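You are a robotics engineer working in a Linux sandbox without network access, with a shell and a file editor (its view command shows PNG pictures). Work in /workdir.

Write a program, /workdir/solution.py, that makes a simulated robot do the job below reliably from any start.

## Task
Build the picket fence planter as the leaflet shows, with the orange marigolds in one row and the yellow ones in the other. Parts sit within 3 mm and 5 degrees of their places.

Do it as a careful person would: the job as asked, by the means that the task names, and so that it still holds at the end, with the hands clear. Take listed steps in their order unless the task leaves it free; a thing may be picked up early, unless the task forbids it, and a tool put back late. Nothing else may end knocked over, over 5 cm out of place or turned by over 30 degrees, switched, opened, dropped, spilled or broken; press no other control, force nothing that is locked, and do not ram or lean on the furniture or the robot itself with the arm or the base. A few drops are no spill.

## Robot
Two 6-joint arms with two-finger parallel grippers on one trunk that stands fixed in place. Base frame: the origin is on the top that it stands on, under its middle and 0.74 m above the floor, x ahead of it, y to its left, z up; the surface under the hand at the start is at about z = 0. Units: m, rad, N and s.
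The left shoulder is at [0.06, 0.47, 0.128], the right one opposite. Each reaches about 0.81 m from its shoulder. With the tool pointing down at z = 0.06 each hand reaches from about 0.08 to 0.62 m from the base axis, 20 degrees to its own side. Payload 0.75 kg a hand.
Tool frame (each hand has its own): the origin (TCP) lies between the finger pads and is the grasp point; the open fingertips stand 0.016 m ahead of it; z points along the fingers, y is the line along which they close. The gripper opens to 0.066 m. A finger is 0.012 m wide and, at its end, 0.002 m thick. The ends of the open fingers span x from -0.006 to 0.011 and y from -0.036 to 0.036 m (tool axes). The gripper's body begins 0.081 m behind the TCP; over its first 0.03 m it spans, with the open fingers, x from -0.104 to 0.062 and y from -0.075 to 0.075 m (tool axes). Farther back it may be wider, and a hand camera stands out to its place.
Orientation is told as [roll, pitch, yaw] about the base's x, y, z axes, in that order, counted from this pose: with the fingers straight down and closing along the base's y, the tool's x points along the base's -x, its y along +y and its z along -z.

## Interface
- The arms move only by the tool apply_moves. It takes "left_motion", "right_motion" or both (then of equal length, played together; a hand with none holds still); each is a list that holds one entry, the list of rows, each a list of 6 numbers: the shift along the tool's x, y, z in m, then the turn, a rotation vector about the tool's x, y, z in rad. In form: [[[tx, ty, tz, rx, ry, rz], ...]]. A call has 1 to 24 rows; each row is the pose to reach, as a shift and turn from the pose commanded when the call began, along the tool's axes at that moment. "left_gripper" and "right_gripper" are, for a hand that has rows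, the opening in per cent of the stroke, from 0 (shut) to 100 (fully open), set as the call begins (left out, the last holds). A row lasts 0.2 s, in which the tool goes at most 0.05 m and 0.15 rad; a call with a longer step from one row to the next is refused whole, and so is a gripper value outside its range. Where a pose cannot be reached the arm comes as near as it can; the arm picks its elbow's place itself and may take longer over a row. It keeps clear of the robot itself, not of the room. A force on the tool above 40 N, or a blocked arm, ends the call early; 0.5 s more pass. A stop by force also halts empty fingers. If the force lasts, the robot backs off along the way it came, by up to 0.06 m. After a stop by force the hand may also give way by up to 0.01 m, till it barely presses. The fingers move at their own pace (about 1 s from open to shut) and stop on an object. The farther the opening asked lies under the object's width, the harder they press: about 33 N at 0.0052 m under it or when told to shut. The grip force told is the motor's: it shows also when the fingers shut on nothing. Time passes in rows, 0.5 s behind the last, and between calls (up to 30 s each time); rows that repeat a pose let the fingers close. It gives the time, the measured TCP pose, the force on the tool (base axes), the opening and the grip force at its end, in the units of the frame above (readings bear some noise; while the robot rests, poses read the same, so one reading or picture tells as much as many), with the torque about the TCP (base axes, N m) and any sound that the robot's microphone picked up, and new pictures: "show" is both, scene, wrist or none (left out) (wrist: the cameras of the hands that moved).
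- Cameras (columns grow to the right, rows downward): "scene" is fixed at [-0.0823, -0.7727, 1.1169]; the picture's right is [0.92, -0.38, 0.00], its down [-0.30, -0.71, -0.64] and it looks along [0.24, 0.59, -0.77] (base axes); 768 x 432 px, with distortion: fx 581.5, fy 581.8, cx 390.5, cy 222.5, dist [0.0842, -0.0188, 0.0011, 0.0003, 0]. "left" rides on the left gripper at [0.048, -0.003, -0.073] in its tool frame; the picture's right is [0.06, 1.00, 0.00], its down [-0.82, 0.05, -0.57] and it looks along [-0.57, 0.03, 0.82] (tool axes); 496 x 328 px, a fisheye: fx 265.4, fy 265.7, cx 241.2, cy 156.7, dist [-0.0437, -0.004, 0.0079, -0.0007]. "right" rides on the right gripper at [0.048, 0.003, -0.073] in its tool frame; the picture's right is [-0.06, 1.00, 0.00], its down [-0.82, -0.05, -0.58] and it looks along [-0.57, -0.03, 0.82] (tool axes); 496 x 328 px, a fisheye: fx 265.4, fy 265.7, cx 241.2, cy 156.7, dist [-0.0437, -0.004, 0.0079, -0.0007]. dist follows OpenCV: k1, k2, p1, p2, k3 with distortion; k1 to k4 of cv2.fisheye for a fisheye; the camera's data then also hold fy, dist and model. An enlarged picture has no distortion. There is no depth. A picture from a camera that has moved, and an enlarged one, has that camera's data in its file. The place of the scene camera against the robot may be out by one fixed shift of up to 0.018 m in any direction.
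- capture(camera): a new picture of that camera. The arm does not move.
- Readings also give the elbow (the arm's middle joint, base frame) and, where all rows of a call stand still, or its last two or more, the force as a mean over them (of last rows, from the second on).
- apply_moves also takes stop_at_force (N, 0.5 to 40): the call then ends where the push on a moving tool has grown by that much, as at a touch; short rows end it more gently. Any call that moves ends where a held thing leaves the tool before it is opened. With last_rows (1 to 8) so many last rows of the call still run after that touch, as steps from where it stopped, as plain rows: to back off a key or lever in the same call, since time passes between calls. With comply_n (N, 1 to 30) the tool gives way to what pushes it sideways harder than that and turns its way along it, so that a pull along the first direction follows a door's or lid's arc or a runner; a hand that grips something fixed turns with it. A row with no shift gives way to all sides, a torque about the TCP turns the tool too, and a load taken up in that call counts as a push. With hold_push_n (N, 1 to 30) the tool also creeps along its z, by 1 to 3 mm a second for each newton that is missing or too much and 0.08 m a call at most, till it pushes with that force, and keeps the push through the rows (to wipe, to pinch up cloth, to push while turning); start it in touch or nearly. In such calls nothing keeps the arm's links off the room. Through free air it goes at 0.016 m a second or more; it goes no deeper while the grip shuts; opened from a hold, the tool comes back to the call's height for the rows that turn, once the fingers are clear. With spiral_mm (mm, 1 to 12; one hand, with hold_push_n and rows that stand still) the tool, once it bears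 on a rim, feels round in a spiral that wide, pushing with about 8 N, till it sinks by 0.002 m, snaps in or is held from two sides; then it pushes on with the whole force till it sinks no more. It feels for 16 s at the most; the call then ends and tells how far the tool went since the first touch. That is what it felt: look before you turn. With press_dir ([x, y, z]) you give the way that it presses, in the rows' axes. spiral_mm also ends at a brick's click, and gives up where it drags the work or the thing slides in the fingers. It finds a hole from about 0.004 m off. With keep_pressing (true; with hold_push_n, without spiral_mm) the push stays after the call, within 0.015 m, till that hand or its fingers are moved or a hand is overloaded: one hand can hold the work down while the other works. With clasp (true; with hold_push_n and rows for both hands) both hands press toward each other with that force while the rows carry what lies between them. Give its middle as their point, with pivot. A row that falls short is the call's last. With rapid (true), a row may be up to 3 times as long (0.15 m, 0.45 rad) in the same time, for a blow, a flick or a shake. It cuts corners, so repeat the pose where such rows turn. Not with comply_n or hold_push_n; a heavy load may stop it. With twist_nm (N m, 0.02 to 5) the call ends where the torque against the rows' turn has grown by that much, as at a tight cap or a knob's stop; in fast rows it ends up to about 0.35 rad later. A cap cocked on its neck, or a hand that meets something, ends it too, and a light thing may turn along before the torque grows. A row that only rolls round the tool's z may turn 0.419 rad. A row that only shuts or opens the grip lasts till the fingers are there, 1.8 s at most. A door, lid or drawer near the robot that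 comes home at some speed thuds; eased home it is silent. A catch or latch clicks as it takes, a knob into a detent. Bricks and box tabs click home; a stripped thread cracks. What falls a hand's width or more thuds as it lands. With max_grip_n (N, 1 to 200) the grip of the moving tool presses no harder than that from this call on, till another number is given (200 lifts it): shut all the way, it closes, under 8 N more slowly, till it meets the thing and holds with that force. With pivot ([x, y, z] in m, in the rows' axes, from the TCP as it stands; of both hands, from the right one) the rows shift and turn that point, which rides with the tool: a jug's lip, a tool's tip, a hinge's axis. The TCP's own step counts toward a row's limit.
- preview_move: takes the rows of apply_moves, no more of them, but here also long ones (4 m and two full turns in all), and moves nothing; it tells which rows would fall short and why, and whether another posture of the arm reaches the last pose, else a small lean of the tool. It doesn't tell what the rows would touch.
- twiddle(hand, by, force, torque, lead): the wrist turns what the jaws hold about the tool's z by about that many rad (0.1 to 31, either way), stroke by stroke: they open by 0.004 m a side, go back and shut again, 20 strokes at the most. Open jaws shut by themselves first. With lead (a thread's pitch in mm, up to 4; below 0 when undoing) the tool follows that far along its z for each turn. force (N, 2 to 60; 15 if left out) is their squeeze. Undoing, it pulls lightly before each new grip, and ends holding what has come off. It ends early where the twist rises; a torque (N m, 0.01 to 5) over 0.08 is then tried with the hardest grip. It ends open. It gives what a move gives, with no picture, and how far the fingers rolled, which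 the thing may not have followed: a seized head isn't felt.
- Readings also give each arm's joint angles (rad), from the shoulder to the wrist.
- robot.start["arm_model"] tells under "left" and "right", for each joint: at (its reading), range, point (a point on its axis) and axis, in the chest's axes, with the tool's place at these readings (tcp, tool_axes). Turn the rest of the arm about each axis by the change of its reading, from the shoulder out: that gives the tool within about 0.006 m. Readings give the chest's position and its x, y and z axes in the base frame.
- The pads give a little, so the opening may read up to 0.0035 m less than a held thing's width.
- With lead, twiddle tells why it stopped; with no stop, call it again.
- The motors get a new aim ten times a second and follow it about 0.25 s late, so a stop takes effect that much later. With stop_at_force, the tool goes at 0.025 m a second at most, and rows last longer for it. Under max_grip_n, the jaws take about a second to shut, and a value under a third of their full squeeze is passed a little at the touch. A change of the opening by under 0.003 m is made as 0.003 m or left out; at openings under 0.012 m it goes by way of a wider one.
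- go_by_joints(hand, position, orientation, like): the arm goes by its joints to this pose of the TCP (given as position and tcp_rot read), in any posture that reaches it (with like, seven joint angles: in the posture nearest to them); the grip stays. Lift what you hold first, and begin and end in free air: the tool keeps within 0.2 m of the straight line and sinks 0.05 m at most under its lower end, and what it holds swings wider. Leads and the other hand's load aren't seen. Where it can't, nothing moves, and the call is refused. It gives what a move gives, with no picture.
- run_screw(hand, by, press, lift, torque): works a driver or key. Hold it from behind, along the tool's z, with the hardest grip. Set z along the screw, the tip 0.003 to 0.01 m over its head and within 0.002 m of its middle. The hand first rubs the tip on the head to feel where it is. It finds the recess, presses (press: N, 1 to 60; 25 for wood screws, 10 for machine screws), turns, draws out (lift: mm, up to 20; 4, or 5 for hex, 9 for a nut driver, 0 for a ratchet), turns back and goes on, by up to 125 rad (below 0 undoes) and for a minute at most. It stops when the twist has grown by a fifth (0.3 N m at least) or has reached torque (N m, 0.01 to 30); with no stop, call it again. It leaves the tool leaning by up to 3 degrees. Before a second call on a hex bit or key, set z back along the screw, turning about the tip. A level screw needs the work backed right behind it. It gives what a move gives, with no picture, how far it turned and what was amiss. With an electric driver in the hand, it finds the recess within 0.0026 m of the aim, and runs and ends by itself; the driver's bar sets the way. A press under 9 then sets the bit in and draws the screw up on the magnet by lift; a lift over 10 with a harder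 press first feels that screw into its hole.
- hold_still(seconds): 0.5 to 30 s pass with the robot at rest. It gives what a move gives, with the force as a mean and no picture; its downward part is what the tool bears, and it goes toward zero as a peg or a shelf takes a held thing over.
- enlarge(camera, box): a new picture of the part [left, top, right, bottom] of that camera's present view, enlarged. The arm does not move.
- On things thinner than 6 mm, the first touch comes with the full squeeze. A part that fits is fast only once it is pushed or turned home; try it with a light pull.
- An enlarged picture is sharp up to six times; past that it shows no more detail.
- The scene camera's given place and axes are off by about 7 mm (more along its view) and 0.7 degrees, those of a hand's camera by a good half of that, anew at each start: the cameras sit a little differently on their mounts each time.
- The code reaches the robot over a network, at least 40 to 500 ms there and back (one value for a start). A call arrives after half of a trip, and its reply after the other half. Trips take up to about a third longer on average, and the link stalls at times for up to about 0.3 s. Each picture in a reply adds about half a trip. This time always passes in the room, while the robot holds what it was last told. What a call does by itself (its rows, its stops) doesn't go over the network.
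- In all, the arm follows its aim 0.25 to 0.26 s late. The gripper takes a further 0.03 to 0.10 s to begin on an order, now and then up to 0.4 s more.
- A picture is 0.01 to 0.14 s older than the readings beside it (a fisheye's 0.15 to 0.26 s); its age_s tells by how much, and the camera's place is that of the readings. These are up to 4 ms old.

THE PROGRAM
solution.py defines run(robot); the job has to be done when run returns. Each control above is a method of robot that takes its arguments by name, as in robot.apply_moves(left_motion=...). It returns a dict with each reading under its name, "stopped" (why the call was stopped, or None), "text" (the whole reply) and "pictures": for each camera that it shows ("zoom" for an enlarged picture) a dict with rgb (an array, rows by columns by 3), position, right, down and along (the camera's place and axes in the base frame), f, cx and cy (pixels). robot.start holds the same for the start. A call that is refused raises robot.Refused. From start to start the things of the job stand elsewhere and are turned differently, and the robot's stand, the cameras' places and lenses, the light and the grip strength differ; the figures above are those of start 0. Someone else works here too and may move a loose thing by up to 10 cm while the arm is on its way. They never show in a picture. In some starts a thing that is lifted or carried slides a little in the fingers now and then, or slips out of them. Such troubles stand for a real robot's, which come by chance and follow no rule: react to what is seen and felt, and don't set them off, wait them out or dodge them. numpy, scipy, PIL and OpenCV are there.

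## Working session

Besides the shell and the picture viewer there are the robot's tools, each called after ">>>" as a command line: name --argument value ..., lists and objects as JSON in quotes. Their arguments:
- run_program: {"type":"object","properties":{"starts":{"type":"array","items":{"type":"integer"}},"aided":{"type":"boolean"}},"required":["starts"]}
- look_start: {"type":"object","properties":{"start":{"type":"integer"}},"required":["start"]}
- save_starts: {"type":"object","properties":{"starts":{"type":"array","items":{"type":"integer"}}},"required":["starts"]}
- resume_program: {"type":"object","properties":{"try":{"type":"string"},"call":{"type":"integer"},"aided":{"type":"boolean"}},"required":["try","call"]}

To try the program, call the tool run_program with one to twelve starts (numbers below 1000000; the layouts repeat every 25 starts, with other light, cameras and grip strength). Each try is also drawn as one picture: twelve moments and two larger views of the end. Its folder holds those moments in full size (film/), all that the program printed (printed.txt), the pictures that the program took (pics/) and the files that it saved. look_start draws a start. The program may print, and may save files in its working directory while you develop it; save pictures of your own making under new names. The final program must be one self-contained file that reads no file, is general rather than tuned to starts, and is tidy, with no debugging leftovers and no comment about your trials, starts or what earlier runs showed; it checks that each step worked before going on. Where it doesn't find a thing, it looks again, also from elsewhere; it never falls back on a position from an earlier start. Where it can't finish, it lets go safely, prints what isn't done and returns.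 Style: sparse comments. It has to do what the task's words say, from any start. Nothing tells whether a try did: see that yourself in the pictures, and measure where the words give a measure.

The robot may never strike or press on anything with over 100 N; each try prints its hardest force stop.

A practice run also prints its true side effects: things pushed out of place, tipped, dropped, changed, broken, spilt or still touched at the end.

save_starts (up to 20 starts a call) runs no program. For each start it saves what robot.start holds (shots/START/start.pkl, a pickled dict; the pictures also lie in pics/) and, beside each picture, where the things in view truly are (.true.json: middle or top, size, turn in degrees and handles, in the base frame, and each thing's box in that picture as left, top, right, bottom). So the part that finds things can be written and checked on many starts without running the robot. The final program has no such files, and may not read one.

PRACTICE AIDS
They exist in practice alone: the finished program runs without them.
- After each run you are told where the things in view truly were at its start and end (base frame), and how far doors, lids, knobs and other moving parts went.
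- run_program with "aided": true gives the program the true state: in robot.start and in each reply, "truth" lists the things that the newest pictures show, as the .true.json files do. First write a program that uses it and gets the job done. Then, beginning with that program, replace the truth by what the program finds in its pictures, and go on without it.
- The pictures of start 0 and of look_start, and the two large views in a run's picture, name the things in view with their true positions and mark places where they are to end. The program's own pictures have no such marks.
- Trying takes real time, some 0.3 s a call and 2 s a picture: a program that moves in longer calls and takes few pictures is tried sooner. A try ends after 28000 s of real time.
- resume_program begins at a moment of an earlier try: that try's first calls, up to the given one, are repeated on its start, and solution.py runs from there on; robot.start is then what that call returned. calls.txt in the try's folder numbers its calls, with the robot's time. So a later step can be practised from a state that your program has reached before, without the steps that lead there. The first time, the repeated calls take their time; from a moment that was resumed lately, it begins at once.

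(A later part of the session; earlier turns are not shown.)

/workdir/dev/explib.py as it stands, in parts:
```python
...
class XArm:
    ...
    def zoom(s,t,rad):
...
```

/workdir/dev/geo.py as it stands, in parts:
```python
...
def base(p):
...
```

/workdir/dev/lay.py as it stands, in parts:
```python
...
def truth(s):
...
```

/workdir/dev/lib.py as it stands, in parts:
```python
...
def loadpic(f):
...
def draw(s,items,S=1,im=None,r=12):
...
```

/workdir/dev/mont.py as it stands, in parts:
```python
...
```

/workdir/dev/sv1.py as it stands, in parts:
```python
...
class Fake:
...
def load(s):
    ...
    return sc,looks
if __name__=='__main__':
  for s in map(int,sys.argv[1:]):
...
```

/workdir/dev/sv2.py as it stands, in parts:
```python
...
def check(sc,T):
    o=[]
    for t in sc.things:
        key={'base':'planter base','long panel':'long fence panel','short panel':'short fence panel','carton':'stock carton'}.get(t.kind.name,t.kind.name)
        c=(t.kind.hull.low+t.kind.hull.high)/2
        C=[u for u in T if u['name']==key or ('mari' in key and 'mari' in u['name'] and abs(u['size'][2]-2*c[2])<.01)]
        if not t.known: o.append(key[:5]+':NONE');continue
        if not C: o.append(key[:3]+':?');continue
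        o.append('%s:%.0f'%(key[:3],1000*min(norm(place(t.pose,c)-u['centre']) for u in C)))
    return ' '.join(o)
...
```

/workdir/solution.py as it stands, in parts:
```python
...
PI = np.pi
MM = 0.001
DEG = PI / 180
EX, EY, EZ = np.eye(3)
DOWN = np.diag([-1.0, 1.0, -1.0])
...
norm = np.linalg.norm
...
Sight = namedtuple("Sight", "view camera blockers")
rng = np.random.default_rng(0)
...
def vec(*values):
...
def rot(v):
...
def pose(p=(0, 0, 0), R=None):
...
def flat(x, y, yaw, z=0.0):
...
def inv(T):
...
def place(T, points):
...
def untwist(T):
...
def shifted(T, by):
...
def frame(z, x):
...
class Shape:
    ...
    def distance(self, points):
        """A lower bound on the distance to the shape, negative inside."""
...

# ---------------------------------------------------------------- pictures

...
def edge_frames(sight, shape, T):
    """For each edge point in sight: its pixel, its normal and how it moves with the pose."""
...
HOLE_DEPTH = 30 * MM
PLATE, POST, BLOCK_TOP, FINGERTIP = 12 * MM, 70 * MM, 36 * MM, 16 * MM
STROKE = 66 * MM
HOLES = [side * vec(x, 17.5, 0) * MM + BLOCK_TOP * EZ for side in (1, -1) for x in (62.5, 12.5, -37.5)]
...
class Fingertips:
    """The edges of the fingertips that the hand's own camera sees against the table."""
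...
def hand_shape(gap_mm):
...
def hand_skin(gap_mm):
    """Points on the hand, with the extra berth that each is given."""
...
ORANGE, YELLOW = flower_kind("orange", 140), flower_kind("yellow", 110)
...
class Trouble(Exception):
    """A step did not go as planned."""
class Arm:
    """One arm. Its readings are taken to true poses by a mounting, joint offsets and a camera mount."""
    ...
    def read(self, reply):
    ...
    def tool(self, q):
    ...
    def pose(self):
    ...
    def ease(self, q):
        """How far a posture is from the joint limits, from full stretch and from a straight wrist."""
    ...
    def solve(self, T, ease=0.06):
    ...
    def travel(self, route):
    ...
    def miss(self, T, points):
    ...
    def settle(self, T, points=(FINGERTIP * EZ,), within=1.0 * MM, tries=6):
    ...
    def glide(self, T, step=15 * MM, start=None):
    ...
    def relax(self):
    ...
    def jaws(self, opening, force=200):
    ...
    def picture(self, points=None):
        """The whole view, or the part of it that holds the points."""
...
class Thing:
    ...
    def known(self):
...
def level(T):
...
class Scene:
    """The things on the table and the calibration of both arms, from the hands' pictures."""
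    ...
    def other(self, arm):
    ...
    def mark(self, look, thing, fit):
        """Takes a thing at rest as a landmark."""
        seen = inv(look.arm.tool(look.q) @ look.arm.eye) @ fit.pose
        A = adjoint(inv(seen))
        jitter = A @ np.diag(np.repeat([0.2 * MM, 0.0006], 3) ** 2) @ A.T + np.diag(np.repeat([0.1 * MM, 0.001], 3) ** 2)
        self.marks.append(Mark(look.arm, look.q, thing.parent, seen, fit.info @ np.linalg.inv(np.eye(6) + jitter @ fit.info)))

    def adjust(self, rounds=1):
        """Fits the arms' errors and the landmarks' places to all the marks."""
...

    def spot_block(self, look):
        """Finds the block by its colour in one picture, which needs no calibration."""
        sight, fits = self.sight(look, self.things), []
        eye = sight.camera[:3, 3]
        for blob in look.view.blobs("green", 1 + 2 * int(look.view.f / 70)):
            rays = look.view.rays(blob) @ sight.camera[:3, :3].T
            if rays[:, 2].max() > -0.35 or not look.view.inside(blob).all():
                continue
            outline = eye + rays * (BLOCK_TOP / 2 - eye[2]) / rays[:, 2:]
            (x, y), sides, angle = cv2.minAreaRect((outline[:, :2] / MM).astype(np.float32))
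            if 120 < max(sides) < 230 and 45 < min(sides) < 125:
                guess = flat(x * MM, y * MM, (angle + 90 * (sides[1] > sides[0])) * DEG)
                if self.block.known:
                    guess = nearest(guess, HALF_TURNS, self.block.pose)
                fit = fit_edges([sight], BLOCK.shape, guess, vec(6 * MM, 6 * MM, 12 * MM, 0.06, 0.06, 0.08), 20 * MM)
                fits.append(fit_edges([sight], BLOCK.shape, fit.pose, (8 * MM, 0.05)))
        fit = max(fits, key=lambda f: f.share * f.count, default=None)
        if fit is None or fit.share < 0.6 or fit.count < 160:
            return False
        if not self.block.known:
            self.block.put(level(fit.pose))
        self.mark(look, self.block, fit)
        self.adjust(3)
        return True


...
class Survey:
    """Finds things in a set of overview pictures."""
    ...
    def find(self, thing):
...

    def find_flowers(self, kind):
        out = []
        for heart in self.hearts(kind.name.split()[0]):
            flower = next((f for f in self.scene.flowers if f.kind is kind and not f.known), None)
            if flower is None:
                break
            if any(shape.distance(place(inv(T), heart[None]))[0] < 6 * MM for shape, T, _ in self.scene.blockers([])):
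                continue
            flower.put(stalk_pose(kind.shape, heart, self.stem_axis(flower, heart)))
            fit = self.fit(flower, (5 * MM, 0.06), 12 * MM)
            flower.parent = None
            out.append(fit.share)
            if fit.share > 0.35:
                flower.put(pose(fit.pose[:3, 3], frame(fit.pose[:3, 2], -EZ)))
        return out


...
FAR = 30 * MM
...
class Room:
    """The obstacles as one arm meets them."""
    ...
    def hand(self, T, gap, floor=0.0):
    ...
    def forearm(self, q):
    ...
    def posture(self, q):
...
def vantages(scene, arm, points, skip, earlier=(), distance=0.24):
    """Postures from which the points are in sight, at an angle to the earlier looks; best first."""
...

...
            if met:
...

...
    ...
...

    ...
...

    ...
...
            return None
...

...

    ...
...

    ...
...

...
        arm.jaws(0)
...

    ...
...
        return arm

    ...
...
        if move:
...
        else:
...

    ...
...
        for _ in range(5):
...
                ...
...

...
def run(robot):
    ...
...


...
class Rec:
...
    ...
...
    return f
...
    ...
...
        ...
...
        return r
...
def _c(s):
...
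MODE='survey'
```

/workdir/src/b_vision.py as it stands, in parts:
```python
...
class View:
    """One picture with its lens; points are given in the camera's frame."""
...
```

View /workdir/pics/cov.png

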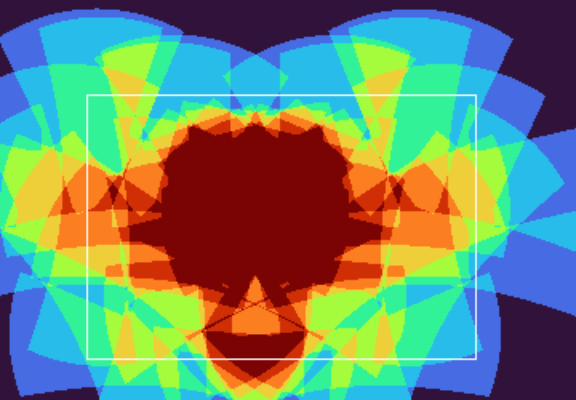

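```bash
cd /workdir && cat > src/g_plan.py <<'E'


# ---------------------------------------------------------------- choosing grips

Seat = namedtuple("Seat", "parent local entry hover stops")
Placing = namedtuple("Placing", "cost seat local stop")
Pick = namedtuple("Pick", "cost arm part grip turn")
Meeting = namedtuple("Meeting", "cost q grip turn")
NO_WAY = Placing(np.inf, None, None, None)
BACK_OFF = 50 * MM
HAND_OVER = 2.5


def backed(T, by):
    return T @ pose(-by * EZ)


def strain(room, stations, floor=0.0):
    """The cost of passing through stations, each a tool pose and an opening; infinite if barred."""
    arm, postures, space = room.arm, [], FAR
    for T, _ in stations:
        postures.append(arm.solve(T))
        if postures[-1] is None or np.abs(postures[-1] - postures[0]).max() > 1.2:
            return np.inf
    for T, gap in stations:
        space = min(space, room.hand(T, gap, floor))
        if space < 0.8 * MM:
            return np.inf
    if room.forearm(postures[0]) < 8 * MM:
        return np.inf
    return 4 * max(0.3 - min(map(arm.ease, postures)), 0) + 2 * max(1 - space / (4.5 * MM), 0)


class Planner:
    """Finds ways for one kind of part into its seats, with hand-overs where one arm cannot do it all."""

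    def __init__(self, scene, kind, seats):
        self.scene, self.kind, self.seats = scene, kind, seats
        self.rooms = {arm: Room(scene, arm, alone=True) for arm in scene.arms}
        self.known = {}

    def recall(self, work, arm, grip, *more):
        key = work.__name__, arm, grip.pose.tobytes(), more
        if key not in self.known:
            self.known[key] = work(arm, grip, *more)
        return self.known[key]

    def try_seat(self, arm, grip, seat, local):
        home = seat.parent.pose @ local @ grip.pose
        best = NO_WAY
        if arm.solve(shifted(home, seat.hover * EZ)) is not None:
            for stop, extra in seat.stops:
                T, loose = shifted(home, stop * EZ), min(grip.opening, grip.width + 8 * MM)
                if extra < best.cost:
                    cost = extra + strain(self.rooms[arm], [
                        (T, loose), (T, grip.width), (backed(T, 20 * MM), loose), (backed(T, BACK_OFF), loose),
                        (shifted(home, (stop + seat.hover) / 2 * EZ), loose), (shifted(home, seat.hover * EZ), loose)])
                    best = min(best, Placing(cost, seat, local, stop), key=lambda p: p.cost)
        return best

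    def placing(self, arm, grip):
        return min((self.try_seat(arm, grip, seat, seat.local @ turn) for seat in self.seats for turn in self.kind.turns),
                   key=lambda p: p.cost)

    def offers(self, arm, grip):
        """Postures in which the arm holds the part out to the other one."""
        middle = place(inv(grip.pose), (self.kind.hull.low + self.kind.hull.high) / 2)
        rolls = np.arange(0, 360, 45 if len(self.kind.turns) > 2 else 180)
        postures = []
        for spot, yaw, pitch, roll in itertools.product(((0.26, 0, 0.26), (0.33, 0, 0.28)), (40, 65, 90, 115), (25, 45, 65), rolls):
            R = rot(EZ * -arm.side * yaw * DEG) @ rot(EY * -pitch * DEG) @ DOWN @ rot(EZ * roll * DEG)
            postures.append(arm.solve(pose(spot - R @ middle, R), 0.2))
        return sorted((q for q in postures if q is not None), key=lambda q: -arm.ease(q))

    def meeting(self, arm, held, grip):
        taker, (points, berth) = self.scene.other(arm), hand_skin(round(grip.opening / MM))
        for turn in self.kind.turns:
            relative = inv(held.pose) @ turn @ grip.pose
            if norm(place(relative, FINGERTIP * EZ) - FINGERTIP * EZ) < 17 * MM:
                continue
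            offers = [q for q in self.recall(self.offers, arm, held) if taker.solve(arm.tool(q) @ relative, 0.2) is not None]
            if offers and all((hand_shape(round(gap / MM)).distance(place(backed(relative, by), points)) - berth).min() > 5 * MM
                              for gap in (held.width, held.opening) for by in (0, BACK_OFF / 2)):
                for q in offers:
                    given, taken = arm.tool(q), arm.tool(q) @ relative
                    if all(strain(self.rooms[who], [(T, STROKE), (backed(T, BACK_OFF), STROKE)]) < 0.5
                           for who, T in ((arm, given), (taker, taken))):
                        return q, turn
        return None

    def hand_over(self, arm, held, more):
        """The best hand-over after which the part gets home with so many more of them at most."""
        taker = self.scene.other(arm)
        ranked = sorted(((grip.cost + self.onward(taker, grip, more), grip) for grip in self.kind.grips), key=lambda r: r[0])
        for cost, grip in ranked[:30]:
            met = self.meeting(arm, held, grip) if cost < np.inf else None
            if met:
                return Meeting(cost + HAND_OVER, met[0], grip, met[1])
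        return Meeting(np.inf, None, None, None)

    def onward(self, arm, grip, hand_overs):
        cost = self.recall(self.placing, arm, grip).cost
        if hand_overs and cost > HAND_OVER + 0.5:
            cost = min(cost, self.recall(self.hand_over, arm, grip, hand_overs - 1).cost)
        return cost

    def picks(self, part, arm):
        room = Room(self.scene, arm, [part], alone=True)
        for grip in self.kind.grips:
            options = []
            for turn in self.kind.turns:
                T = part.pose @ turn @ grip.pose
                if T[2, 2] < -0.3 and abs(T[2, 1]) < 0.75:
                    stations = [(backed(T, by), grip.opening) for by in (0, 20 * MM, BACK_OFF)]
                    stations += [(T, grip.width), (shifted(T, BACK_OFF * EZ), grip.width)]
                    options.append(Pick(grip.cost + 3 * abs(T[2, 1]) + strain(room, stations, -2 * MM), arm, part, grip, turn))
            yield from sorted((p for p in options if p.cost < np.inf), key=lambda p: p.cost)[:1]

    def pick(self, parts):
        picks = sorted((p for part in parts for arm in self.scene.arms for p in self.picks(part, arm)), key=lambda p: p.cost)
        best, least = None, np.inf
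        for hand_overs in range(3):
            for pick in picks:
                if pick.cost + hand_overs * (HAND_OVER + 0.5) + 0.2 < least:
                    total = pick.cost + self.onward(pick.arm, pick.grip, hand_overs)
                    if total < least:
                        best, least = pick._replace(cost=total), total
        return best
E
cat > src/h_job.py <<'E'


# ---------------------------------------------------------------- the job

OVERVIEW = [(0.30, 0.47, 0.30, 0, -10), (0.44, 0.40, 0.31, 0, 0), (0.42, 0.34, 0.32, 95, -10), (0.40, 0.20, 0.32, 10, 0),
            (0.35, 0.16, 0.33, 75, 10), (0.24, 0.18, 0.33, 40, 0), (0.18, 0.08, 0.30, 15, 0), (0.08, 0.18, 0.32, 10, -15),
            (0.16, 0.24, 0.33, 100, 0), (0.24, 0.38, 0.31, 60, -10)]


class Builder:
    def __init__(self, robot):
        self.scene = Scene(robot)

    def reach(self, arm, q):
        route = None if q is None else Room(self.scene, arm).route(q)
        if route:
            arm.travel(route)
        return bool(route)

    def park(self, arm):
        q = arm.solve(pose((0.3, arm.side * 0.47, 0.28), DOWN))
        if np.abs(q - arm.q).max() > 0.1 and not self.reach(arm, q):
            raise Trouble(f"the {arm.name} arm finds no way back")

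    def go(self, arm, q):
        if not self.reach(arm, q):
            raise Trouble(f"the {arm.name} arm finds no way")

    def view(self, arm, points, skip, earlier=(), framed=None, distance=0.24):
        """Goes to a good place for it and looks at the points."""
        if arm.gap < STROKE - 3 * MM:
            arm.jaws(STROKE)
        if not any(self.reach(arm, q) for q in itertools.islice(vantages(self.scene, arm, points, skip, earlier, distance), 8)):
            raise Trouble(f"the {arm.name} arm finds no place to look from")
        return self.scene.look(arm, points if framed is None else np.vstack([points, framed]))

    def overview(self, arm, stray):
        looks = []
        for station in OVERVIEW:
            for attempt in range(6):
                x, y, z, yaw, pitch = station + rng.normal(size=5) * (0.025, 0.03, 0.015, 20, 6) * (stray or attempt > 0)
                q = arm.solve(pose((x, arm.side * y, z), rot(EZ * -arm.side * yaw * DEG) @ rot(EY * -pitch * DEG) @ DOWN))
                if q is not None and Room(self.scene, arm).posture(q) > 22 * MM and self.reach(arm, q):
                    looks.append(self.scene.look(arm))
                    break
        self.park(arm)
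        return looks

    def find_fingers(self, arm):
        tips = Fingertips(arm.gap)
        fit = fit_edges([Sight(arm.picture(tips.points * (1, 0.8, 1)), arm.eye, ())], tips, pose(), (4 * MM, 0.004), 12 * MM)
        if fit.share > 0.7:
            arm.eye = inv(fit.pose) @ arm.eye
            arm.calibrate(arm.errors)
        return fit.share > 0.7

    def landmark(self, look, thing, slack=1.0):
        """Finds a thing on the table in one picture; returns the camera's pose in the thing's frame."""
        scene = self.scene
        sight = scene.sight(look, [thing])
        fit = fit_edges([sight], thing.kind.shape, thing.pose, slack * vec(3 * MM, 3 * MM, MM, 0.005, 0.005, 0.025), slack * 8 * MM)
        fit = fit_edges([sight], thing.kind.shape, fit.pose, (2 * MM, 0.01), 0)
        if fit.share < 0.42 or fit.count < 80:
            return None
        if slack == 1 and norm(place(fit.pose, thing.kind.hull.corners) - place(thing.pose, thing.kind.hull.corners), axis=1).max() > 1.2 * MM:
            thing.put(level(fit.pose))
        scene.mark(look, thing, fit)
        scene.adjust()
        return inv(fit.pose) @ sight.camera

    def calibrate(self):
        scene, looks = self.scene, []
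        for arm in scene.arms:
            self.park(arm)
        for arm in scene.arms:
            if not self.find_fingers(arm):
                raise Trouble("the fingers are not seen")
            seen = self.overview(arm, False)
            looks += seen
            for look in seen:
                scene.spot_block(look)
        if not scene.block.known:
            raise Trouble("the stem block is not seen")
        self.take_stock(looks)
        for arm, holder in zip(scene.arms, scene.holders):
            for thing, count, slack in ((scene.block, 3, 3), (scene.base, 3, 2), (holder, 2, 2)):
                earlier = []
                for _ in range(count * thing.known):
                    earlier.append(self.view(arm, thing.points(25 * MM), [thing], earlier))
                    if not (thing is scene.block and scene.spot_block(earlier[-1])):
                        self.landmark(earlier[-1], thing, slack)
            self.park(arm)
        self.take_stock(looks)

    def take_stock(self, looks):
        scene = self.scene
        survey = Survey(scene, looks)
        loose = [t for t in scene.things if not isinstance(t.parent, (Thing, Arm))]
        for thing in loose:
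            thing.parent = None
        for thing in loose:
            if thing not in scene.flowers:
                survey.find(thing)
        for kind in (ORANGE, YELLOW):
            survey.find_flowers(kind)

    def refit(self, part, sights, spread, reach=8 * MM):
        fit = fit_edges(sights, part.kind.shape, part.pose, spread, reach)
        latest = fit_edges(sights[-1:], part.kind.shape, fit.pose, (0.4 * MM, 0.004), 0)
        if min(fit.share, latest.share if latest.count > 30 else 1) < 0.35:
            raise Trouble(f"the {part.kind.name} is not where it was")
        return fit.pose

    def locate(self, part, looks):
        flower = part in self.scene.flowers
        T = self.refit(part, [self.scene.sight(look, [part]) for look in looks],
                       (4 * MM, 0.05) if flower else vec(3 * MM, 3 * MM, MM, 0.02, 0.005, 0.02), 10 * MM)
        part.put(pose(T[:3, 3], frame(T[:3, 2], -EZ)) if flower else T, part.parent if isinstance(part.parent, Thing) else None)

    def measure_load(self, holder, looks, spread=(3 * MM, 0.06)):
        """Refits a held part to looks, each given with the camera's pose in the base's frame, or None."""
        scene, part, sights = self.scene, holder.load, []
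        for look, anchor in looks:
            sight = scene.sight(look, [part], None if anchor is None else scene.base.pose @ anchor)
            sights.append(sight._replace(camera=holder.pose @ inv(holder.tool(look.other_q)) @ sight.camera))
        part.put(self.refit(part, sights, spread, 12 * MM), holder)

    def close_on(self, arm, part, grip, T):
        if abs(arm.gap - grip.opening) > 3 * MM:
            arm.jaws(grip.opening)
        arm.settle(backed(T, 0.6 * BACK_OFF), within=1.5 * MM, tries=3)
        arm.glide(T, 10 * MM, backed(T, 0.6 * BACK_OFF))
        arm.settle(T, tries=4)
        arm.jaws(0)
        if abs(arm.gap - grip.width + 1.2 * MM) > 2.5 * MM + 0.08 * grip.width:
            arm.jaws(grip.opening)
            arm.glide(backed(T, BACK_OFF))
            raise Trouble(f"the fingers missed the {part.kind.name}")
        arm.load, arm.grip = part, grip

    def let_go(self, arm):
        arm.relax()
        arm.jaws(min(arm.grip.opening, arm.grip.width + 8 * MM))
        arm.load = None
        arm.glide(backed(arm.pose, BACK_OFF), 12 * MM)

    def pick_up(self, parts, seats):
        scene = self.scene
        pick = Planner(scene, parts[0].kind, seats).pick(parts)
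        if pick is None:
            raise Trouble(f"no way to take a {parts[0].kind.name}")
        part, looks = pick.part, []
        self.park(scene.other(pick.arm))
        for _ in range(2):
            looks.append(self.view(pick.arm, part.points(), [part], looks, distance=0.2))
        self.locate(part, looks)
        pick = Planner(scene, part.kind, seats).pick([part])
        if pick is None:
            raise Trouble(f"no way to take the {part.kind.name}")
        arm = pick.arm
        self.park(scene.other(arm))
        self.go(arm, arm.solve(backed(part.pose @ pick.turn @ pick.grip.pose, BACK_OFF)))
        self.locate(part, looks + [scene.look(arm, part.points())])
        self.close_on(arm, part, pick.grip, part.pose @ pick.turn @ pick.grip.pose)
        part.put(part.pose, arm)
        arm.glide(shifted(arm.pose, BACK_OFF * EZ), 12 * MM)
        return arm

    def hand_over(self, giver, meeting):
        scene, part, taker, looks = self.scene, giver.load, self.scene.other(giver), []
        self.park(taker)
        self.go(giver, meeting.q)
        for _ in range(2):
            looks.append(self.view(taker, part.points(), [part], looks, distance=0.2))
        self.measure_load(giver, [(look, None) for look in looks])
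        self.go(taker, taker.solve(backed(part.pose @ meeting.turn @ meeting.grip.pose, BACK_OFF)))
        self.measure_load(giver, [(look, None) for look in looks + [scene.look(taker, part.points())]])
        self.close_on(taker, part, meeting.grip, part.pose @ meeting.turn @ meeting.grip.pose)
        part.put(part.pose, taker)
        self.let_go(giver)
        self.park(giver)
        return taker

    def watch(self, arm, part, looks, move=True):
        scene, points = self.scene, part.points()
        if move:
            look = self.view(arm, points, [part], [look for look, _ in looks], scene.base.points(), 0.26)
        else:
            look = scene.look(arm, np.vstack([points, scene.base.points()]))
        anchor = self.landmark(look, scene.base)
        if anchor is None:
            raise Trouble("the base is not where it was")
        looks.append((look, anchor))

    def insert(self, arm, placing):
        scene, part, seat, watcher, looks = self.scene, arm.load, placing.seat, self.scene.other(arm), []

        def above(height):
            return shifted(seat.parent.pose @ placing.local, height * EZ) @ inv(part.local)

        self.park(watcher)
        self.go(arm, arm.solve(above(seat.hover)))
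        arm.settle(above(seat.hover), tries=2)
        for _ in range(2):
            self.watch(watcher, part, looks)
        self.measure_load(arm, looks)
        feet = place(part.local, part.kind.hull.corners[part.kind.hull.corners[:, 2] < MM])
        arm.glide(above(seat.entry + 6 * MM), 10 * MM)
        self.watch(watcher, part, looks, move=False)
        self.measure_load(arm, looks, (MM, 0.02))
        arm.settle(above(seat.entry + 2.5 * MM), feet, 0.6 * MM, 12)
        height = seat.entry + 2.5 * MM
        while height > placing.stop:
            height = max(placing.stop, height - (3 * MM if height > seat.entry - 10 * MM else 7 * MM))
            arm.steer(above(height))
            if arm.miss(above(height), feet)[:, 2].mean() > 6 * MM:
                arm.glide(above(seat.hover))
                return False
        arm.settle(above(height), feet, tries=3)
        part.put(seat.parent.pose @ placing.local, seat.parent)
        self.let_go(arm)
        scene.base.put(scene.base.pose)
        return True

    def check(self, watcher, part, placing):
        scene, looks = self.scene, []
        self.park(scene.other(watcher))
        self.watch(watcher, part, looks, move=False)
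        self.watch(watcher, part, looks)
        sights = [scene.sight(look, [part], scene.base.pose @ anchor) for look, anchor in looks]
        part.put(self.refit(part, sights, vec(MM, MM, 7 * MM, 0.03, 0.03, 0.01), 16 * MM), part.parent)
        return untwist(inv(placing.local) @ part.local)

    def install(self, parts, seats):
        arm = self.pick_up(parts, seats)
        part = arm.load
        for _ in range(5):
            planner, held = Planner(self.scene, part.kind, seats), arm.grip._replace(pose=inv(part.local))
            best = planner.placing(arm, held)
            for more in range(2):
                if best.cost > (more + 1) * (HAND_OVER + 1):
                    best = min(best, planner.hand_over(arm, held, more), key=lambda way: way.cost)
            if best.cost == np.inf:
                break
            if isinstance(best, Meeting):
                arm = self.hand_over(arm, best)
            elif self.insert(arm, best):
                self.check(self.scene.other(arm), part, best)
                return part, best.seat
        raise Trouble(f"the {part.kind.name} does not go in")

    def steps(self):
        scene = self.scene
        home = [(-0.5 * MM, 0)]
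        yield [scene.block], [Seat(scene.base, pose(PLATE * EZ), 3 * MM, POST, home)]
        yield scene.panels[:2], [Seat(scene.base, flat(0, y * MM, 0, PLATE), POST - PLATE, POST + 5 * MM, home) for y in (42, -42)]
        yield scene.panels[2:], [Seat(scene.base, flat(x * MM, 0, PI / 2, PLATE), POST - PLATE, POST + 5 * MM, home) for x in (87, -87)]
        stops = [(HOLE_DEPTH - depth * MM, cost) for depth, cost in ((24, 0), (18, 0.3), (14, 0.8), (11, 1.6))]
        rows = [[Seat(scene.block, pose(hole - HOLE_DEPTH * EZ), HOLE_DEPTH, HOLE_DEPTH + 48 * MM, stops) for hole in row]
                for row in (HOLES[:3], HOLES[3:])]

        def effort(row):
            grips = sorted(YELLOW.grips, key=lambda grip: grip.cost)[:8]
            planners = [Planner(scene, YELLOW, [seat]) for seat in row]
            return sum(min(planner.placing(arm, grip).cost for arm in scene.arms for grip in grips) for planner in planners)

        rows.sort(key=effort)
        yield scene.flowers[:3], rows[1]
        yield scene.flowers[3:], rows[0]

    def build(self):
        self.calibrate()
        for parts, seats in self.steps():
            while parts:
                part, seat = self.install([part for part in parts if part.known], seats)
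                parts.remove(part)
                seats = [s for s in seats if s is not seat]
        for arm in self.scene.arms:
            self.park(arm)


def run(robot):
    try:
        Builder(robot).build()
    except Trouble as trouble:
        print("Not done:", trouble)
E
cat > dev/hooks.py <<'E'


# ================================================================ development hooks
import pickle, time, traceback, sys
np.set_printoptions(precision=2, suppress=True, linewidth=200)
_LOG = open('dbg.txt', 'w'); _S = dict(t=0, n=0, pic=0, b=None)
def dbg(*a):
    print('%4.0f c%d' % (_S['t'], _S['n']), *a, file=_LOG, flush=True)
class Rec:
    def __init__(s, robot):
        s.r = robot; s.start = robot.start; s.Refused = robot.Refused; s.f = open('log.pkl', 'wb'); s.put('start', {}, robot.start)
    def put(s, n, k, r):
        r = dict(r); r.pop('text', None); r['pictures'] = {c: {a: b for a, b in p.items() if a != 'rgb'} for c, p in r.get('pictures', {}).items()}
        pickle.dump((n, k, r), s.f); s.f.flush()
    def __getattr__(s, n):
        def f(**k):
            r = getattr(s.r, n)(**k); _S['n'] += 1; _S['t'] = r.get('t', _S['t'])
            snd = [l for l in r.get('text', '').splitlines() if 'sound' in l.lower() or 'heard' in l.lower()]
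            if snd or r.get('stopped'): dbg('!!', r.get('stopped'), snd)
            s.put(n, k, r); return r
        return f
def _draw(s, items):
    im = np.ascontiguousarray(s.view.smooth[..., ::-1].astype(np.uint8))
    for k, (sh, T) in enumerate(items):
        for p in edge_frames(s, sh, T)[0]:
            cv2.circle(im, tuple(int(round(c)) for c in p * 16), 8, [(0, 0, 255), (0, 255, 255)][k % 2], -1, cv2.LINE_AA, 4)
    return im
_NAMES = {k.shape: k.name for k in globals().values() if isinstance(k, Kind)}
_fit = fit_edges
def fit_edges(sights, shape, guess, spread, reach=6 * MM, **kw):
    f = _fit(sights, shape, guess, spread, reach, **kw); who = sys._getframe(1).f_code.co_name; tag = ''
    if reach and who in ('refit', 'landmark') and (who == 'refit' or f.share < .55):
        _S['pic'] += 1; tag = 'fit%03d.jpg' % _S['pic']; ims = [_draw(s, [(shape, f.pose)]) for s in sights]
        cv2.imwrite(tag, np.hstack([np.pad(i, ((0, 496 - min(496, i.shape[0])), (0, 0), (0, 0)))[:496] for i in ims]))
    if who not in ('fit', 'spot_block') and (reach or who != 'landmark'):
        dbg('  fit', who, _NAMES.get(shape, '?'), 'sh %.2f n %d' % (f.share, f.count), (untwist(inv(guess) @ f.pose) * 1000).round(1) if reach else '', tag)
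    return f
def _spy(cls, name, before=None, after=None):
    old = getattr(cls, name)
    def new(*a, **k):
        if before: dbg(name, before(*a, **k))
        t = time.process_time(); r = old(*a, **k)
        if after: dbg(name, '->', after(r, *a), 'cpu %.1f' % (time.process_time() - t))
        return r
    new.__name__ = name; setattr(cls, name, new)
def _g(g): return 'tip%s z%s x%s w%.0f' % ((place(g.pose, FINGERTIP * EZ) * 1000).round(), g.pose[:3, 2].round(2), g.pose[:3, 0].round(1), g.width * 1000)
_spy(Planner, 'pick', after=lambda r, *a: r and '%s %s cost %.2f %s at %s' % (r.arm.name, r.part.kind.name, r.cost, _g(r.grip), (r.part.pose[:3, 3] * 1000).round()))
_spy(Builder, 'insert', before=lambda s, a, p: '%s cost %.2f stop %.0f at %s' % (a.name, p.cost, p.stop * 1000, (p.local[:3, 3] * 1000).round()), after=lambda r, *a: r)
_spy(Builder, 'hand_over', before=lambda s, a, m: '%s cost %.2f %s' % (a.name, m.cost, _g(m.grip)))
_spy(Builder, 'check', after=lambda r, *a: r * 1000 if isinstance(r, np.ndarray) else r)
_spy(Arm, 'jaws', after=lambda r, a, *x: '%s gap %.1f' % (a.name, a.gap * 1000))
_spy(Survey, 'find', after=lambda r, s, t, *x: '%s %s %s' % (t.kind.name, np.array(r), (t.pose[:2, 3] * 1000).round() if t.known else None))
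_spy(Survey, 'find_flowers', after=lambda r, *a: np.array(r))
_steer = Arm.steer
def steer(a, T, *x, **k):
    _steer(a, T, *x, **k); P = place(a.load.local, [(0, 0, 0)]) if a.load else [FINGERTIP * EZ]
    dbg('     steer', sys._getframe(1).f_code.co_name, 'z %.1f' % (place(T, P)[0, 2] * 1000), (a.miss(T, P)[0] * 1000).round(1), (a.trim * 1000).round())
Arm.steer = steer
_tr = Trouble.__init__
def _ti(s, *a): dbg('TROUBLE', *a); _tr(s, *a)
Trouble.__init__ = _ti
def dump(sc, name):
    pickle.dump(dict(arms=[(a.errors, a.eye) for a in sc.arms], things=[t.pose if t.known else None for t in sc.things]), open(name, 'wb'))
_cal = Builder.calibrate
def _c(s):
    _S['b'] = s; _cal(s); dump(s.scene, 'state.pkl')
    for a in s.scene.arms: dbg(a.name, (a.errors * 1000).round(1))
    if MODE == 'survey': raise KeyboardInterrupt
Builder.calibrate = _c
_run = run
def run(robot):
    try: _run(Rec(robot))
    except KeyboardInterrupt: pass
    except Exception: dbg(traceback.format_exc()); print(traceback.format_exc()[-600:])
    if _S['b']: dump(_S['b'].scene, 'end.pkl')
    dbg('cpu', time.process_time())
E
cat > mk.sh <<'E'
#!/bin/sh
# mk.sh final | mk.sh <mode>
cd /workdir
if [ "$1" = final ]; then cat src/*.py > solution.py; else (cat src/*.py dev/hooks.py; echo "MODE='$1'"; [ -n "$2" ] && cat $2) > solution.py; fi
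python -c "import ast;ast.parse(open('/workdir/solution.py').read())" && wc -l solution.py
E
chmod +x mk.sh; ./mk.sh survey
```

```text
1605 solution.py
```

>>> run_program --starts '[2]'

```text
start 2: the program ran to its end; ended at 7 s after 3 calls; force stops 0; side effects: none; picture: runs/010_start2/film.png
truly, at the start (base frame, m): planter base middle [0.398, -0.065, 0.035], turned 131.0 degrees; stem block middle [0.09, -0.106, 0.018], turned -166.0 degrees; long fence panel middle [0.322, 0.26, 0.043], turned -90.0 degrees; long fence panel middle [0.378, 0.26, 0.043], turned -90.0 degrees; short fence panel middle [0.34, -0.324, 0.043], turned -89.0 degrees; short fence panel middle [0.396, -0.323, 0.043], turned -89.0 degrees; plastic marigold middle [0.145, 0.214, 0.011], turned -11.0 degrees; plastic marigold middle [0.191, 0.013, 0.01], turned -22.0 degrees; plastic marigold middle [0.478, 0.218, 0.011], turned -71.0 degrees; plastic marigold middle [0.274, -0.145, 0.01], turned 154.0 degrees; plastic marigold middle [0.471, -0.433, 0.011], turned -78.0 degrees; plastic marigold middle [0.527, -0.133, 0.01], turned 152.0 degrees; flower stand middle [0.295, 0.115, 0.02], turned 0.0 degrees; flower stand middle [0.295, -0.215, 0.02], turned 0.0 degrees; long panel holder middle [0.35, 0.26, 0.01], turned -90.0 degrees; short panel holder middle [0.368, -0.324, 0.01], turned -89.0 degrees
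truly, at the end (base frame, m): planter base middle [0.398, -0.065, 0.035], turned 131.0 degrees; stem block middle [0.09, -0.106, 0.018], turned -166.0 degrees; long fence panel middle [0.322, 0.26, 0.043], turned -90.0 degrees; long fence panel middle [0.378, 0.26, 0.043], turned -90.0 degrees; short fence panel middle [0.34, -0.324, 0.043], turned -89.0 degrees; short fence panel middle [0.396, -0.323, 0.043], turned -89.0 degrees; plastic marigold middle [0.145, 0.214, 0.011], turned -11.0 degrees; plastic marigold middle [0.191, 0.013, 0.01], turned -22.0 degrees; plastic marigold middle [0.478, 0.218, 0.011], turned -71.0 degrees; plastic marigold middle [0.274, -0.145, 0.01], turned 154.0 degrees; plastic marigold middle [0.471, -0.433, 0.011], turned -78.0 degrees; plastic marigold middle [0.527, -0.133, 0.01], turned 152.0 degrees; short panel holder middle [0.368, -0.324, 0.01], turned -89.0 degrees; long panel holder middle [0.35, 0.26, 0.01], turned -90.0 degrees; flower stand middle [0.295, -0.215, 0.02], turned 0.0 degrees; flower stand middle [0.295, 0.115, 0.02], turned 0.0 degrees
Not done: the fingers are not seen
```

```bash
cd /workdir && wc -l src/*.py dev/hooks.py; cat runs/010_start2/dbg.txt; ls runs/010_start2 runs/010_start2/pics; cat runs/010_start2/pics/*zoom.json; python - <<'E'
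import sys;sys.path.insert(0,'/workdir/dev')
from sv1 import *
R=Fake('runs/010_start2');sc=Scene(R);print([a for n,a,r in R.log if n=='enlarge'])
v=View(loadpic(glob.glob('runs/010_start2/pics/*zoom.png')[0]));a=sc.arms[0];s=Sight(v,a.eye,());t=Fingertips(a.gap)
f=fit_edges([s],t,pose(),(.004,.004),.012);print(f.share)
cv2.imwrite('pics/a.png',draw(s,[(t,pose()),(t,f.pose)]))
E
```

```text
  157 src/a_geom.py
  258 src/b_vision.py
  160 src/c_parts.py
  138 src/d_arm.py
  298 src/e_scene.py
  103 src/f_motion.py
  128 src/g_plan.py
  286 src/h_job.py
   76 dev/hooks.py
 1604 total
   6 c3   fit find_fingers ? sh 0.00 n 0 [0. 0. 0. 0. 0. 0.] 
   6 c3 TROUBLE the fingers are not seen
   6 c3 cpu 0.51645767
runs/010_start2:
calls.txt
dbg.txt
end.pkl
film
film.png
log.pkl
pics
printed.txt
solution.py

runs/010_start2/pics:
000_left.json
000_left.png
000_right.json
000_right.png
000_scene.json
000_scene.png
004_zoom.json
004_zoom.png
{"position": [0.2588, 0.4672, 0.3541], "right": [-0.0596, 0.9982, -0.0123], "down": [0.8217, 0.0561, 0.5672], "along": [0.5668, 0.0236, -0.8236], "f": 268.4, "cx": 575.3, "cy": 575.3, "age_s": 0.231}[{'camera': 'left', 'box': [0, 0, 90, 90]}]
0.0
```

View /workdir/pics/a.png

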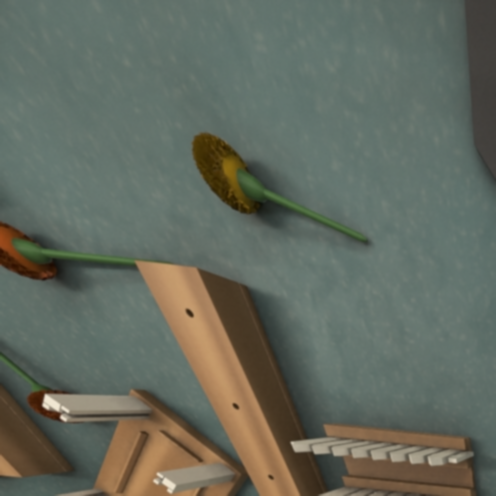

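```bash
cd /workdir && sed -i 's/arm.picture(tips.points \* (1, 0.8, 1))/arm.picture(place(arm.pose, tips.points * (1, 0.8, 1)))/' src/h_job.py && ./mk.sh survey && cat > dev/st.py <<'E'
from lib import *
from lay import truth
from sv1 import Fake
def restore(d,name='state.pkl',R=None):
    sc=Scene(R or Fake(d));S=pickle.load(open(d+'/'+name,'rb'))
    for a,(e,eye) in zip(sc.arms,S['arms']): a.eye=eye;a.calibrate(e)
    for t,T in zip(sc.things,S['things']):
        if T is not None: t.put(T,t.parent if isinstance(t.parent,Thing) and t.parent.known else None)
        else: t.parent=None
    return sc
def check(sc,T):
    o=[];P=[];Q=[]
    for t in sc.things:
        key={'base':'planter base','long panel':'long fence panel','short panel':'short fence panel','carton':'stock carton'}.get(t.kind.name,t.kind.name)
        c=(t.kind.hull.low+t.kind.hull.high)/2
        C=[u for u in T if u['name']==key or ('mari' in key and 'mari' in u['name'] and abs(u['size'][2]-2*c[2])<.01)]
        if not t.known: print(key,'NONE',end='; ');continue
        if C: p=place(t.pose,c);P.append(p);Q.append(min((u['centre'] for u in C),key=lambda u:norm(p-u)));o.append(key[:2])
    P,Q=np.array(P),np.array(Q)
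    f=least_squares(lambda x:(place(flat(*x),P)-Q).ravel(),np.zeros(3),loss='soft_l1',f_scale=.001)
    return ' '.join('%s%.0f'%(k,e*1000) for k,e in zip(o,norm(f.fun.reshape(-1,3),axis=1)))
if __name__=='__main__':
    for d in sorted(glob.glob('/workdir/runs/%s_start*'%sys.argv[1])):
        s=int(d.split('start')[1]);print(s,end=' ')
        if os.path.exists(d+'/state.pkl'): print(check(restore(d),truth(s%25)))
        else: print('no state')
E
```

```text
1605 solution.py
```

>>> run_program --starts '[2]'

```text
start 2: the program ran to its end; ended at 181 s after 83 calls; force stops 0; side effects: none; picture: runs/011_start2/film.png
truly, at the start (base frame, m): planter base middle [0.398, -0.065, 0.035], turned 131.0 degrees; stem block middle [0.09, -0.106, 0.018], turned -166.0 degrees; long fence panel middle [0.322, 0.26, 0.043], turned -90.0 degrees; long fence panel middle [0.378, 0.26, 0.043], turned -90.0 degrees; short fence panel middle [0.34, -0.324, 0.043], turned -89.0 degrees; short fence panel middle [0.396, -0.323, 0.043], turned -89.0 degrees; plastic marigold middle [0.145, 0.214, 0.011], turned -11.0 degrees; plastic marigold middle [0.191, 0.013, 0.01], turned -22.0 degrees; plastic marigold middle [0.478, 0.218, 0.011], turned -71.0 degrees; plastic marigold middle [0.274, -0.145, 0.01], turned 154.0 degrees; plastic marigold middle [0.471, -0.433, 0.011], turned -78.0 degrees; plastic marigold middle [0.527, -0.133, 0.01], turned 152.0 degrees; flower stand middle [0.295, 0.115, 0.02], turned 0.0 degrees; flower stand middle [0.295, -0.215, 0.02], turned 0.0 degrees; long panel holder middle [0.35, 0.26, 0.01], turned -90.0 degrees; short panel holder middle [0.368, -0.324, 0.01], turned -89.0 degrees
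truly, at the end (base frame, m): planter base middle [0.398, -0.065, 0.035], turned 131.0 degrees; stem block middle [0.09, -0.106, 0.018], turned -166.0 degrees; long fence panel middle [0.322, 0.26, 0.043], turned -90.0 degrees; long fence panel middle [0.378, 0.26, 0.043], turned -90.0 degrees; short fence panel middle [0.34, -0.324, 0.043], turned -89.0 degrees; short fence panel middle [0.396, -0.323, 0.043], turned -89.0 degrees; plastic marigold middle [0.145, 0.214, 0.011], turned -11.0 degrees; plastic marigold middle [0.191, 0.013, 0.01], turned -22.0 degrees; plastic marigold middle [0.478, 0.218, 0.011], turned -71.0 degrees; plastic marigold middle [0.274, -0.145, 0.01], turned 154.0 degrees; plastic marigold middle [0.471, -0.433, 0.011], turned -78.0 degrees; plastic marigold middle [0.527, -0.133, 0.01], turned 152.0 degrees; short panel holder middle [0.368, -0.324, 0.01], turned -89.0 degrees; long panel holder middle [0.35, 0.26, 0.01], turned -90.0 degrees; flower stand middle [0.295, -0.215, 0.02], turned 0.0 degrees; stock carton middle [0.67, -0.57, 0.055], turned -93.0 degrees
```

```bash
cd /workdir && cat runs/011_start2/dbg.txt; python dev/st.py 011
```

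```text
   6 c3   fit find_fingers ? sh 0.95 n 82 [ 2.4 -3.1 -2.6 -3.5  1.5  6.4] 
  38 c25   fit find_fingers ? sh 1.00 n 84 [-1.2  0.8  0.2 -0.2  0.5 -1.6] 
  71 c46 find -> stem block [0.9  0.74] [  83. -105.] cpu 0.5
  71 c46 find -> leaflet [0.61 0.7 ] [636.  -3.] cpu 1.8
  71 c46 find -> base [0.51 0.71] [392. -63.] cpu 0.9
  71 c46 find -> long panel holder [0.48 0.53] [342. 262.] cpu 0.9
  71 c46 find -> short panel holder [0.4  0.53] [ 363. -324.] cpu 0.6
  71 c46 find -> flower stand [0.83 0.72] [287. 117.] cpu 0.5
  71 c46 find -> flower stand [0.77 0.72] [ 289. -213.] cpu 0.2
  71 c46 find -> carton [0.68 0.57] [ 667. -569.] cpu 0.5
  71 c46 find_flowers -> [0.53 0.49 0.66] cpu 0.4
  71 c46 find_flowers -> [0.63 0.55 0.61] cpu 0.3
  93 c51   fit landmark stem block sh 0.96 n 264 [ 3.1  2.2 -1.9  0.8  3.5  3.4] 
  97 c53   fit landmark stem block sh 0.96 n 204 [-0.6 -1.  -0.1  1.4  5.5 -1. ] 
 103 c55   fit landmark base sh 0.69 n 1128 [-1.  -1.6 -0.2 -0.7 -1.  -1.6] 
 109 c57   fit landmark base sh 0.62 n 975 [-0.4 -0.8  0.2  0.6 -0.9 -2.4] 
 117 c60   fit landmark base sh 0.68 n 1043 [ 0.4 -0.1 -0.4  1.9 -3.1 -0.9] 
 124 c62   fit landmark long panel holder sh 0.76 n 306 [-0.2 -1.6  0.   9.6  7.8 -3. ] 
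 132 c65   fit landmark long panel holder sh 0.72 n 281 [ 0.1  0.4  0.2 19.1 -4.2 -2.4] 
 146 c70   fit landmark stem block sh 0.96 n 263 [  3.2  -1.7  -1.3  -1.  -15.2  -6.5] 
 153 c72   fit landmark stem block sh 0.92 n 249 [-1.2  0.3 -0.1 -0.4 -5.3  0.1] 
 156 c74   fit landmark base sh 0.68 n 1274 [-0.1  0.6 -0.2  1.8  0.1  1.5] 
 162 c76   fit landmark base sh 0.69 n 1031 [-0.4  0.2 -0.   1.3  2.3 -0.9] 
 167 c78   fit landmark base sh 0.69 n 1048 [ 1.  -0.4  0.2 -1.3 -5.4  3.6] 
 171 c80   fit landmark short panel holder sh 0.83 n 171 [  0.    1.2  -0.8  -3.1  -6.7 -26.9] 
 177 c82   fit landmark short panel holder sh 0.83 n 175 [ 0.9  0.  -0.7 -2.7  5.6  3.3] 
 181 c83 find -> stem block [0.89 0.73] [  82. -107.] cpu 0.4
 181 c83 find -> leaflet [0.8 0.7] [634.  -7.] cpu 1.8
 181 c83 find -> base [0.56 0.71] [390. -65.] cpu 0.9
 181 c83 find -> long panel holder [0.55 0.54] [341. 260.] cpu 0.9
 181 c83 find -> short panel holder [0.48 0.57] [ 361. -324.] cpu 0.6
 181 c83 find -> flower stand [0.85 0.74] [ 288. -215.] cpu 0.5
 181 c83 find -> flower stand [0.85 0.73] [287. 115.] cpu 0.2
 181 c83 find -> carton [0.78 0.53] [ 665. -570.] cpu 0.6
 181 c83 find_flowers -> [0.53 0.63 0.67] cpu 0.4
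 181 c83 find_flowers -> [0.62 0.64 0.68] cpu 0.3
 181 c83 left [ -0.5   1.6   1.1  -0.9  -5.8   2.6   2.6   6.7   0.2 -13.3  44.4 -25.    3.3  -1.3   3.1  -6.   -3.9  -8.2]
 181 c83 right [-2.5 -1.7  0.8  1.1 -3.1  2.   2.   3.8  2.1  1.7 17.5 41.  -0.8 -2.  -1.3 -3.8 -3.4  3.7]
 181 c83 cpu 26.163170888
2 st0 pl0 lo0 sh0 fl0 fl0 lo0 lo0 sh1 sh1 or6 or4 or2 ye2 ye1 ye3
```

```bash
cd /workdir && ./mk.sh full
```

```text
1605 solution.py
```

>>> run_program --starts '[2]'

```text
start 2: the program ran to its end; ended at 900 s after 523 calls; force stops 0; side effects: marigold1 is still touched; picture: runs/012_start2/film.png
truly, at the start (base frame, m): planter base middle [0.398, -0.065, 0.035], turned 131.0 degrees; stem block middle [0.09, -0.106, 0.018], turned -166.0 degrees; long fence panel middle [0.322, 0.26, 0.043], turned -90.0 degrees; long fence panel middle [0.378, 0.26, 0.043], turned -90.0 degrees; short fence panel middle [0.34, -0.324, 0.043], turned -89.0 degrees; short fence panel middle [0.396, -0.323, 0.043], turned -89.0 degrees; plastic marigold middle [0.145, 0.214, 0.011], turned -11.0 degrees; plastic marigold middle [0.191, 0.013, 0.01], turned -22.0 degrees; plastic marigold middle [0.478, 0.218, 0.011], turned -71.0 degrees; plastic marigold middle [0.274, -0.145, 0.01], turned 154.0 degrees; plastic marigold middle [0.471, -0.433, 0.011], turned -78.0 degrees; plastic marigold middle [0.527, -0.133, 0.01], turned 152.0 degrees; flower stand middle [0.295, 0.115, 0.02], turned 0.0 degrees; flower stand middle [0.295, -0.215, 0.02], turned 0.0 degrees; long panel holder middle [0.35, 0.26, 0.01], turned -90.0 degrees; short panel holder middle [0.368, -0.324, 0.01], turned -89.0 degrees
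truly, at the end (base frame, m): planter base middle [0.399, -0.066, 0.035], turned 131.0 degrees; stem block middle [0.399, -0.067, 0.03], turned -49.0 degrees; long fence panel middle [0.431, -0.039, 0.047], turned -49.0 degrees; long fence panel middle [0.367, -0.094, 0.047], turned -49.0 degrees; short fence panel middle [0.456, -0.131, 0.047], turned -139.0 degrees; short fence panel middle [0.342, 0.0, 0.047], turned 41.0 degrees; plastic marigold middle [0.145, 0.214, 0.011], turned -11.0 degrees; plastic marigold middle [0.388, -0.025, 0.17], turned -98.0 degrees; plastic marigold middle [0.478, 0.218, 0.011], turned -71.0 degrees; plastic marigold middle [0.45, -0.102, 0.082], turned -103.0 degrees; plastic marigold middle [0.471, -0.433, 0.011], turned -78.0 degrees; plastic marigold middle [0.527, -0.133, 0.01], turned 152.0 degrees; flower stand middle [0.295, 0.115, 0.02], turned 0.0 degrees; leaflet middle [0.64, -0.007, 0.133], turned -92.0 degrees; flower stand middle [0.295, -0.217, 0.02], turned 1.0 degrees; long panel holder middle [0.348, 0.26, 0.01], turned -90.0 degrees
Not done: the base is not where it was
```

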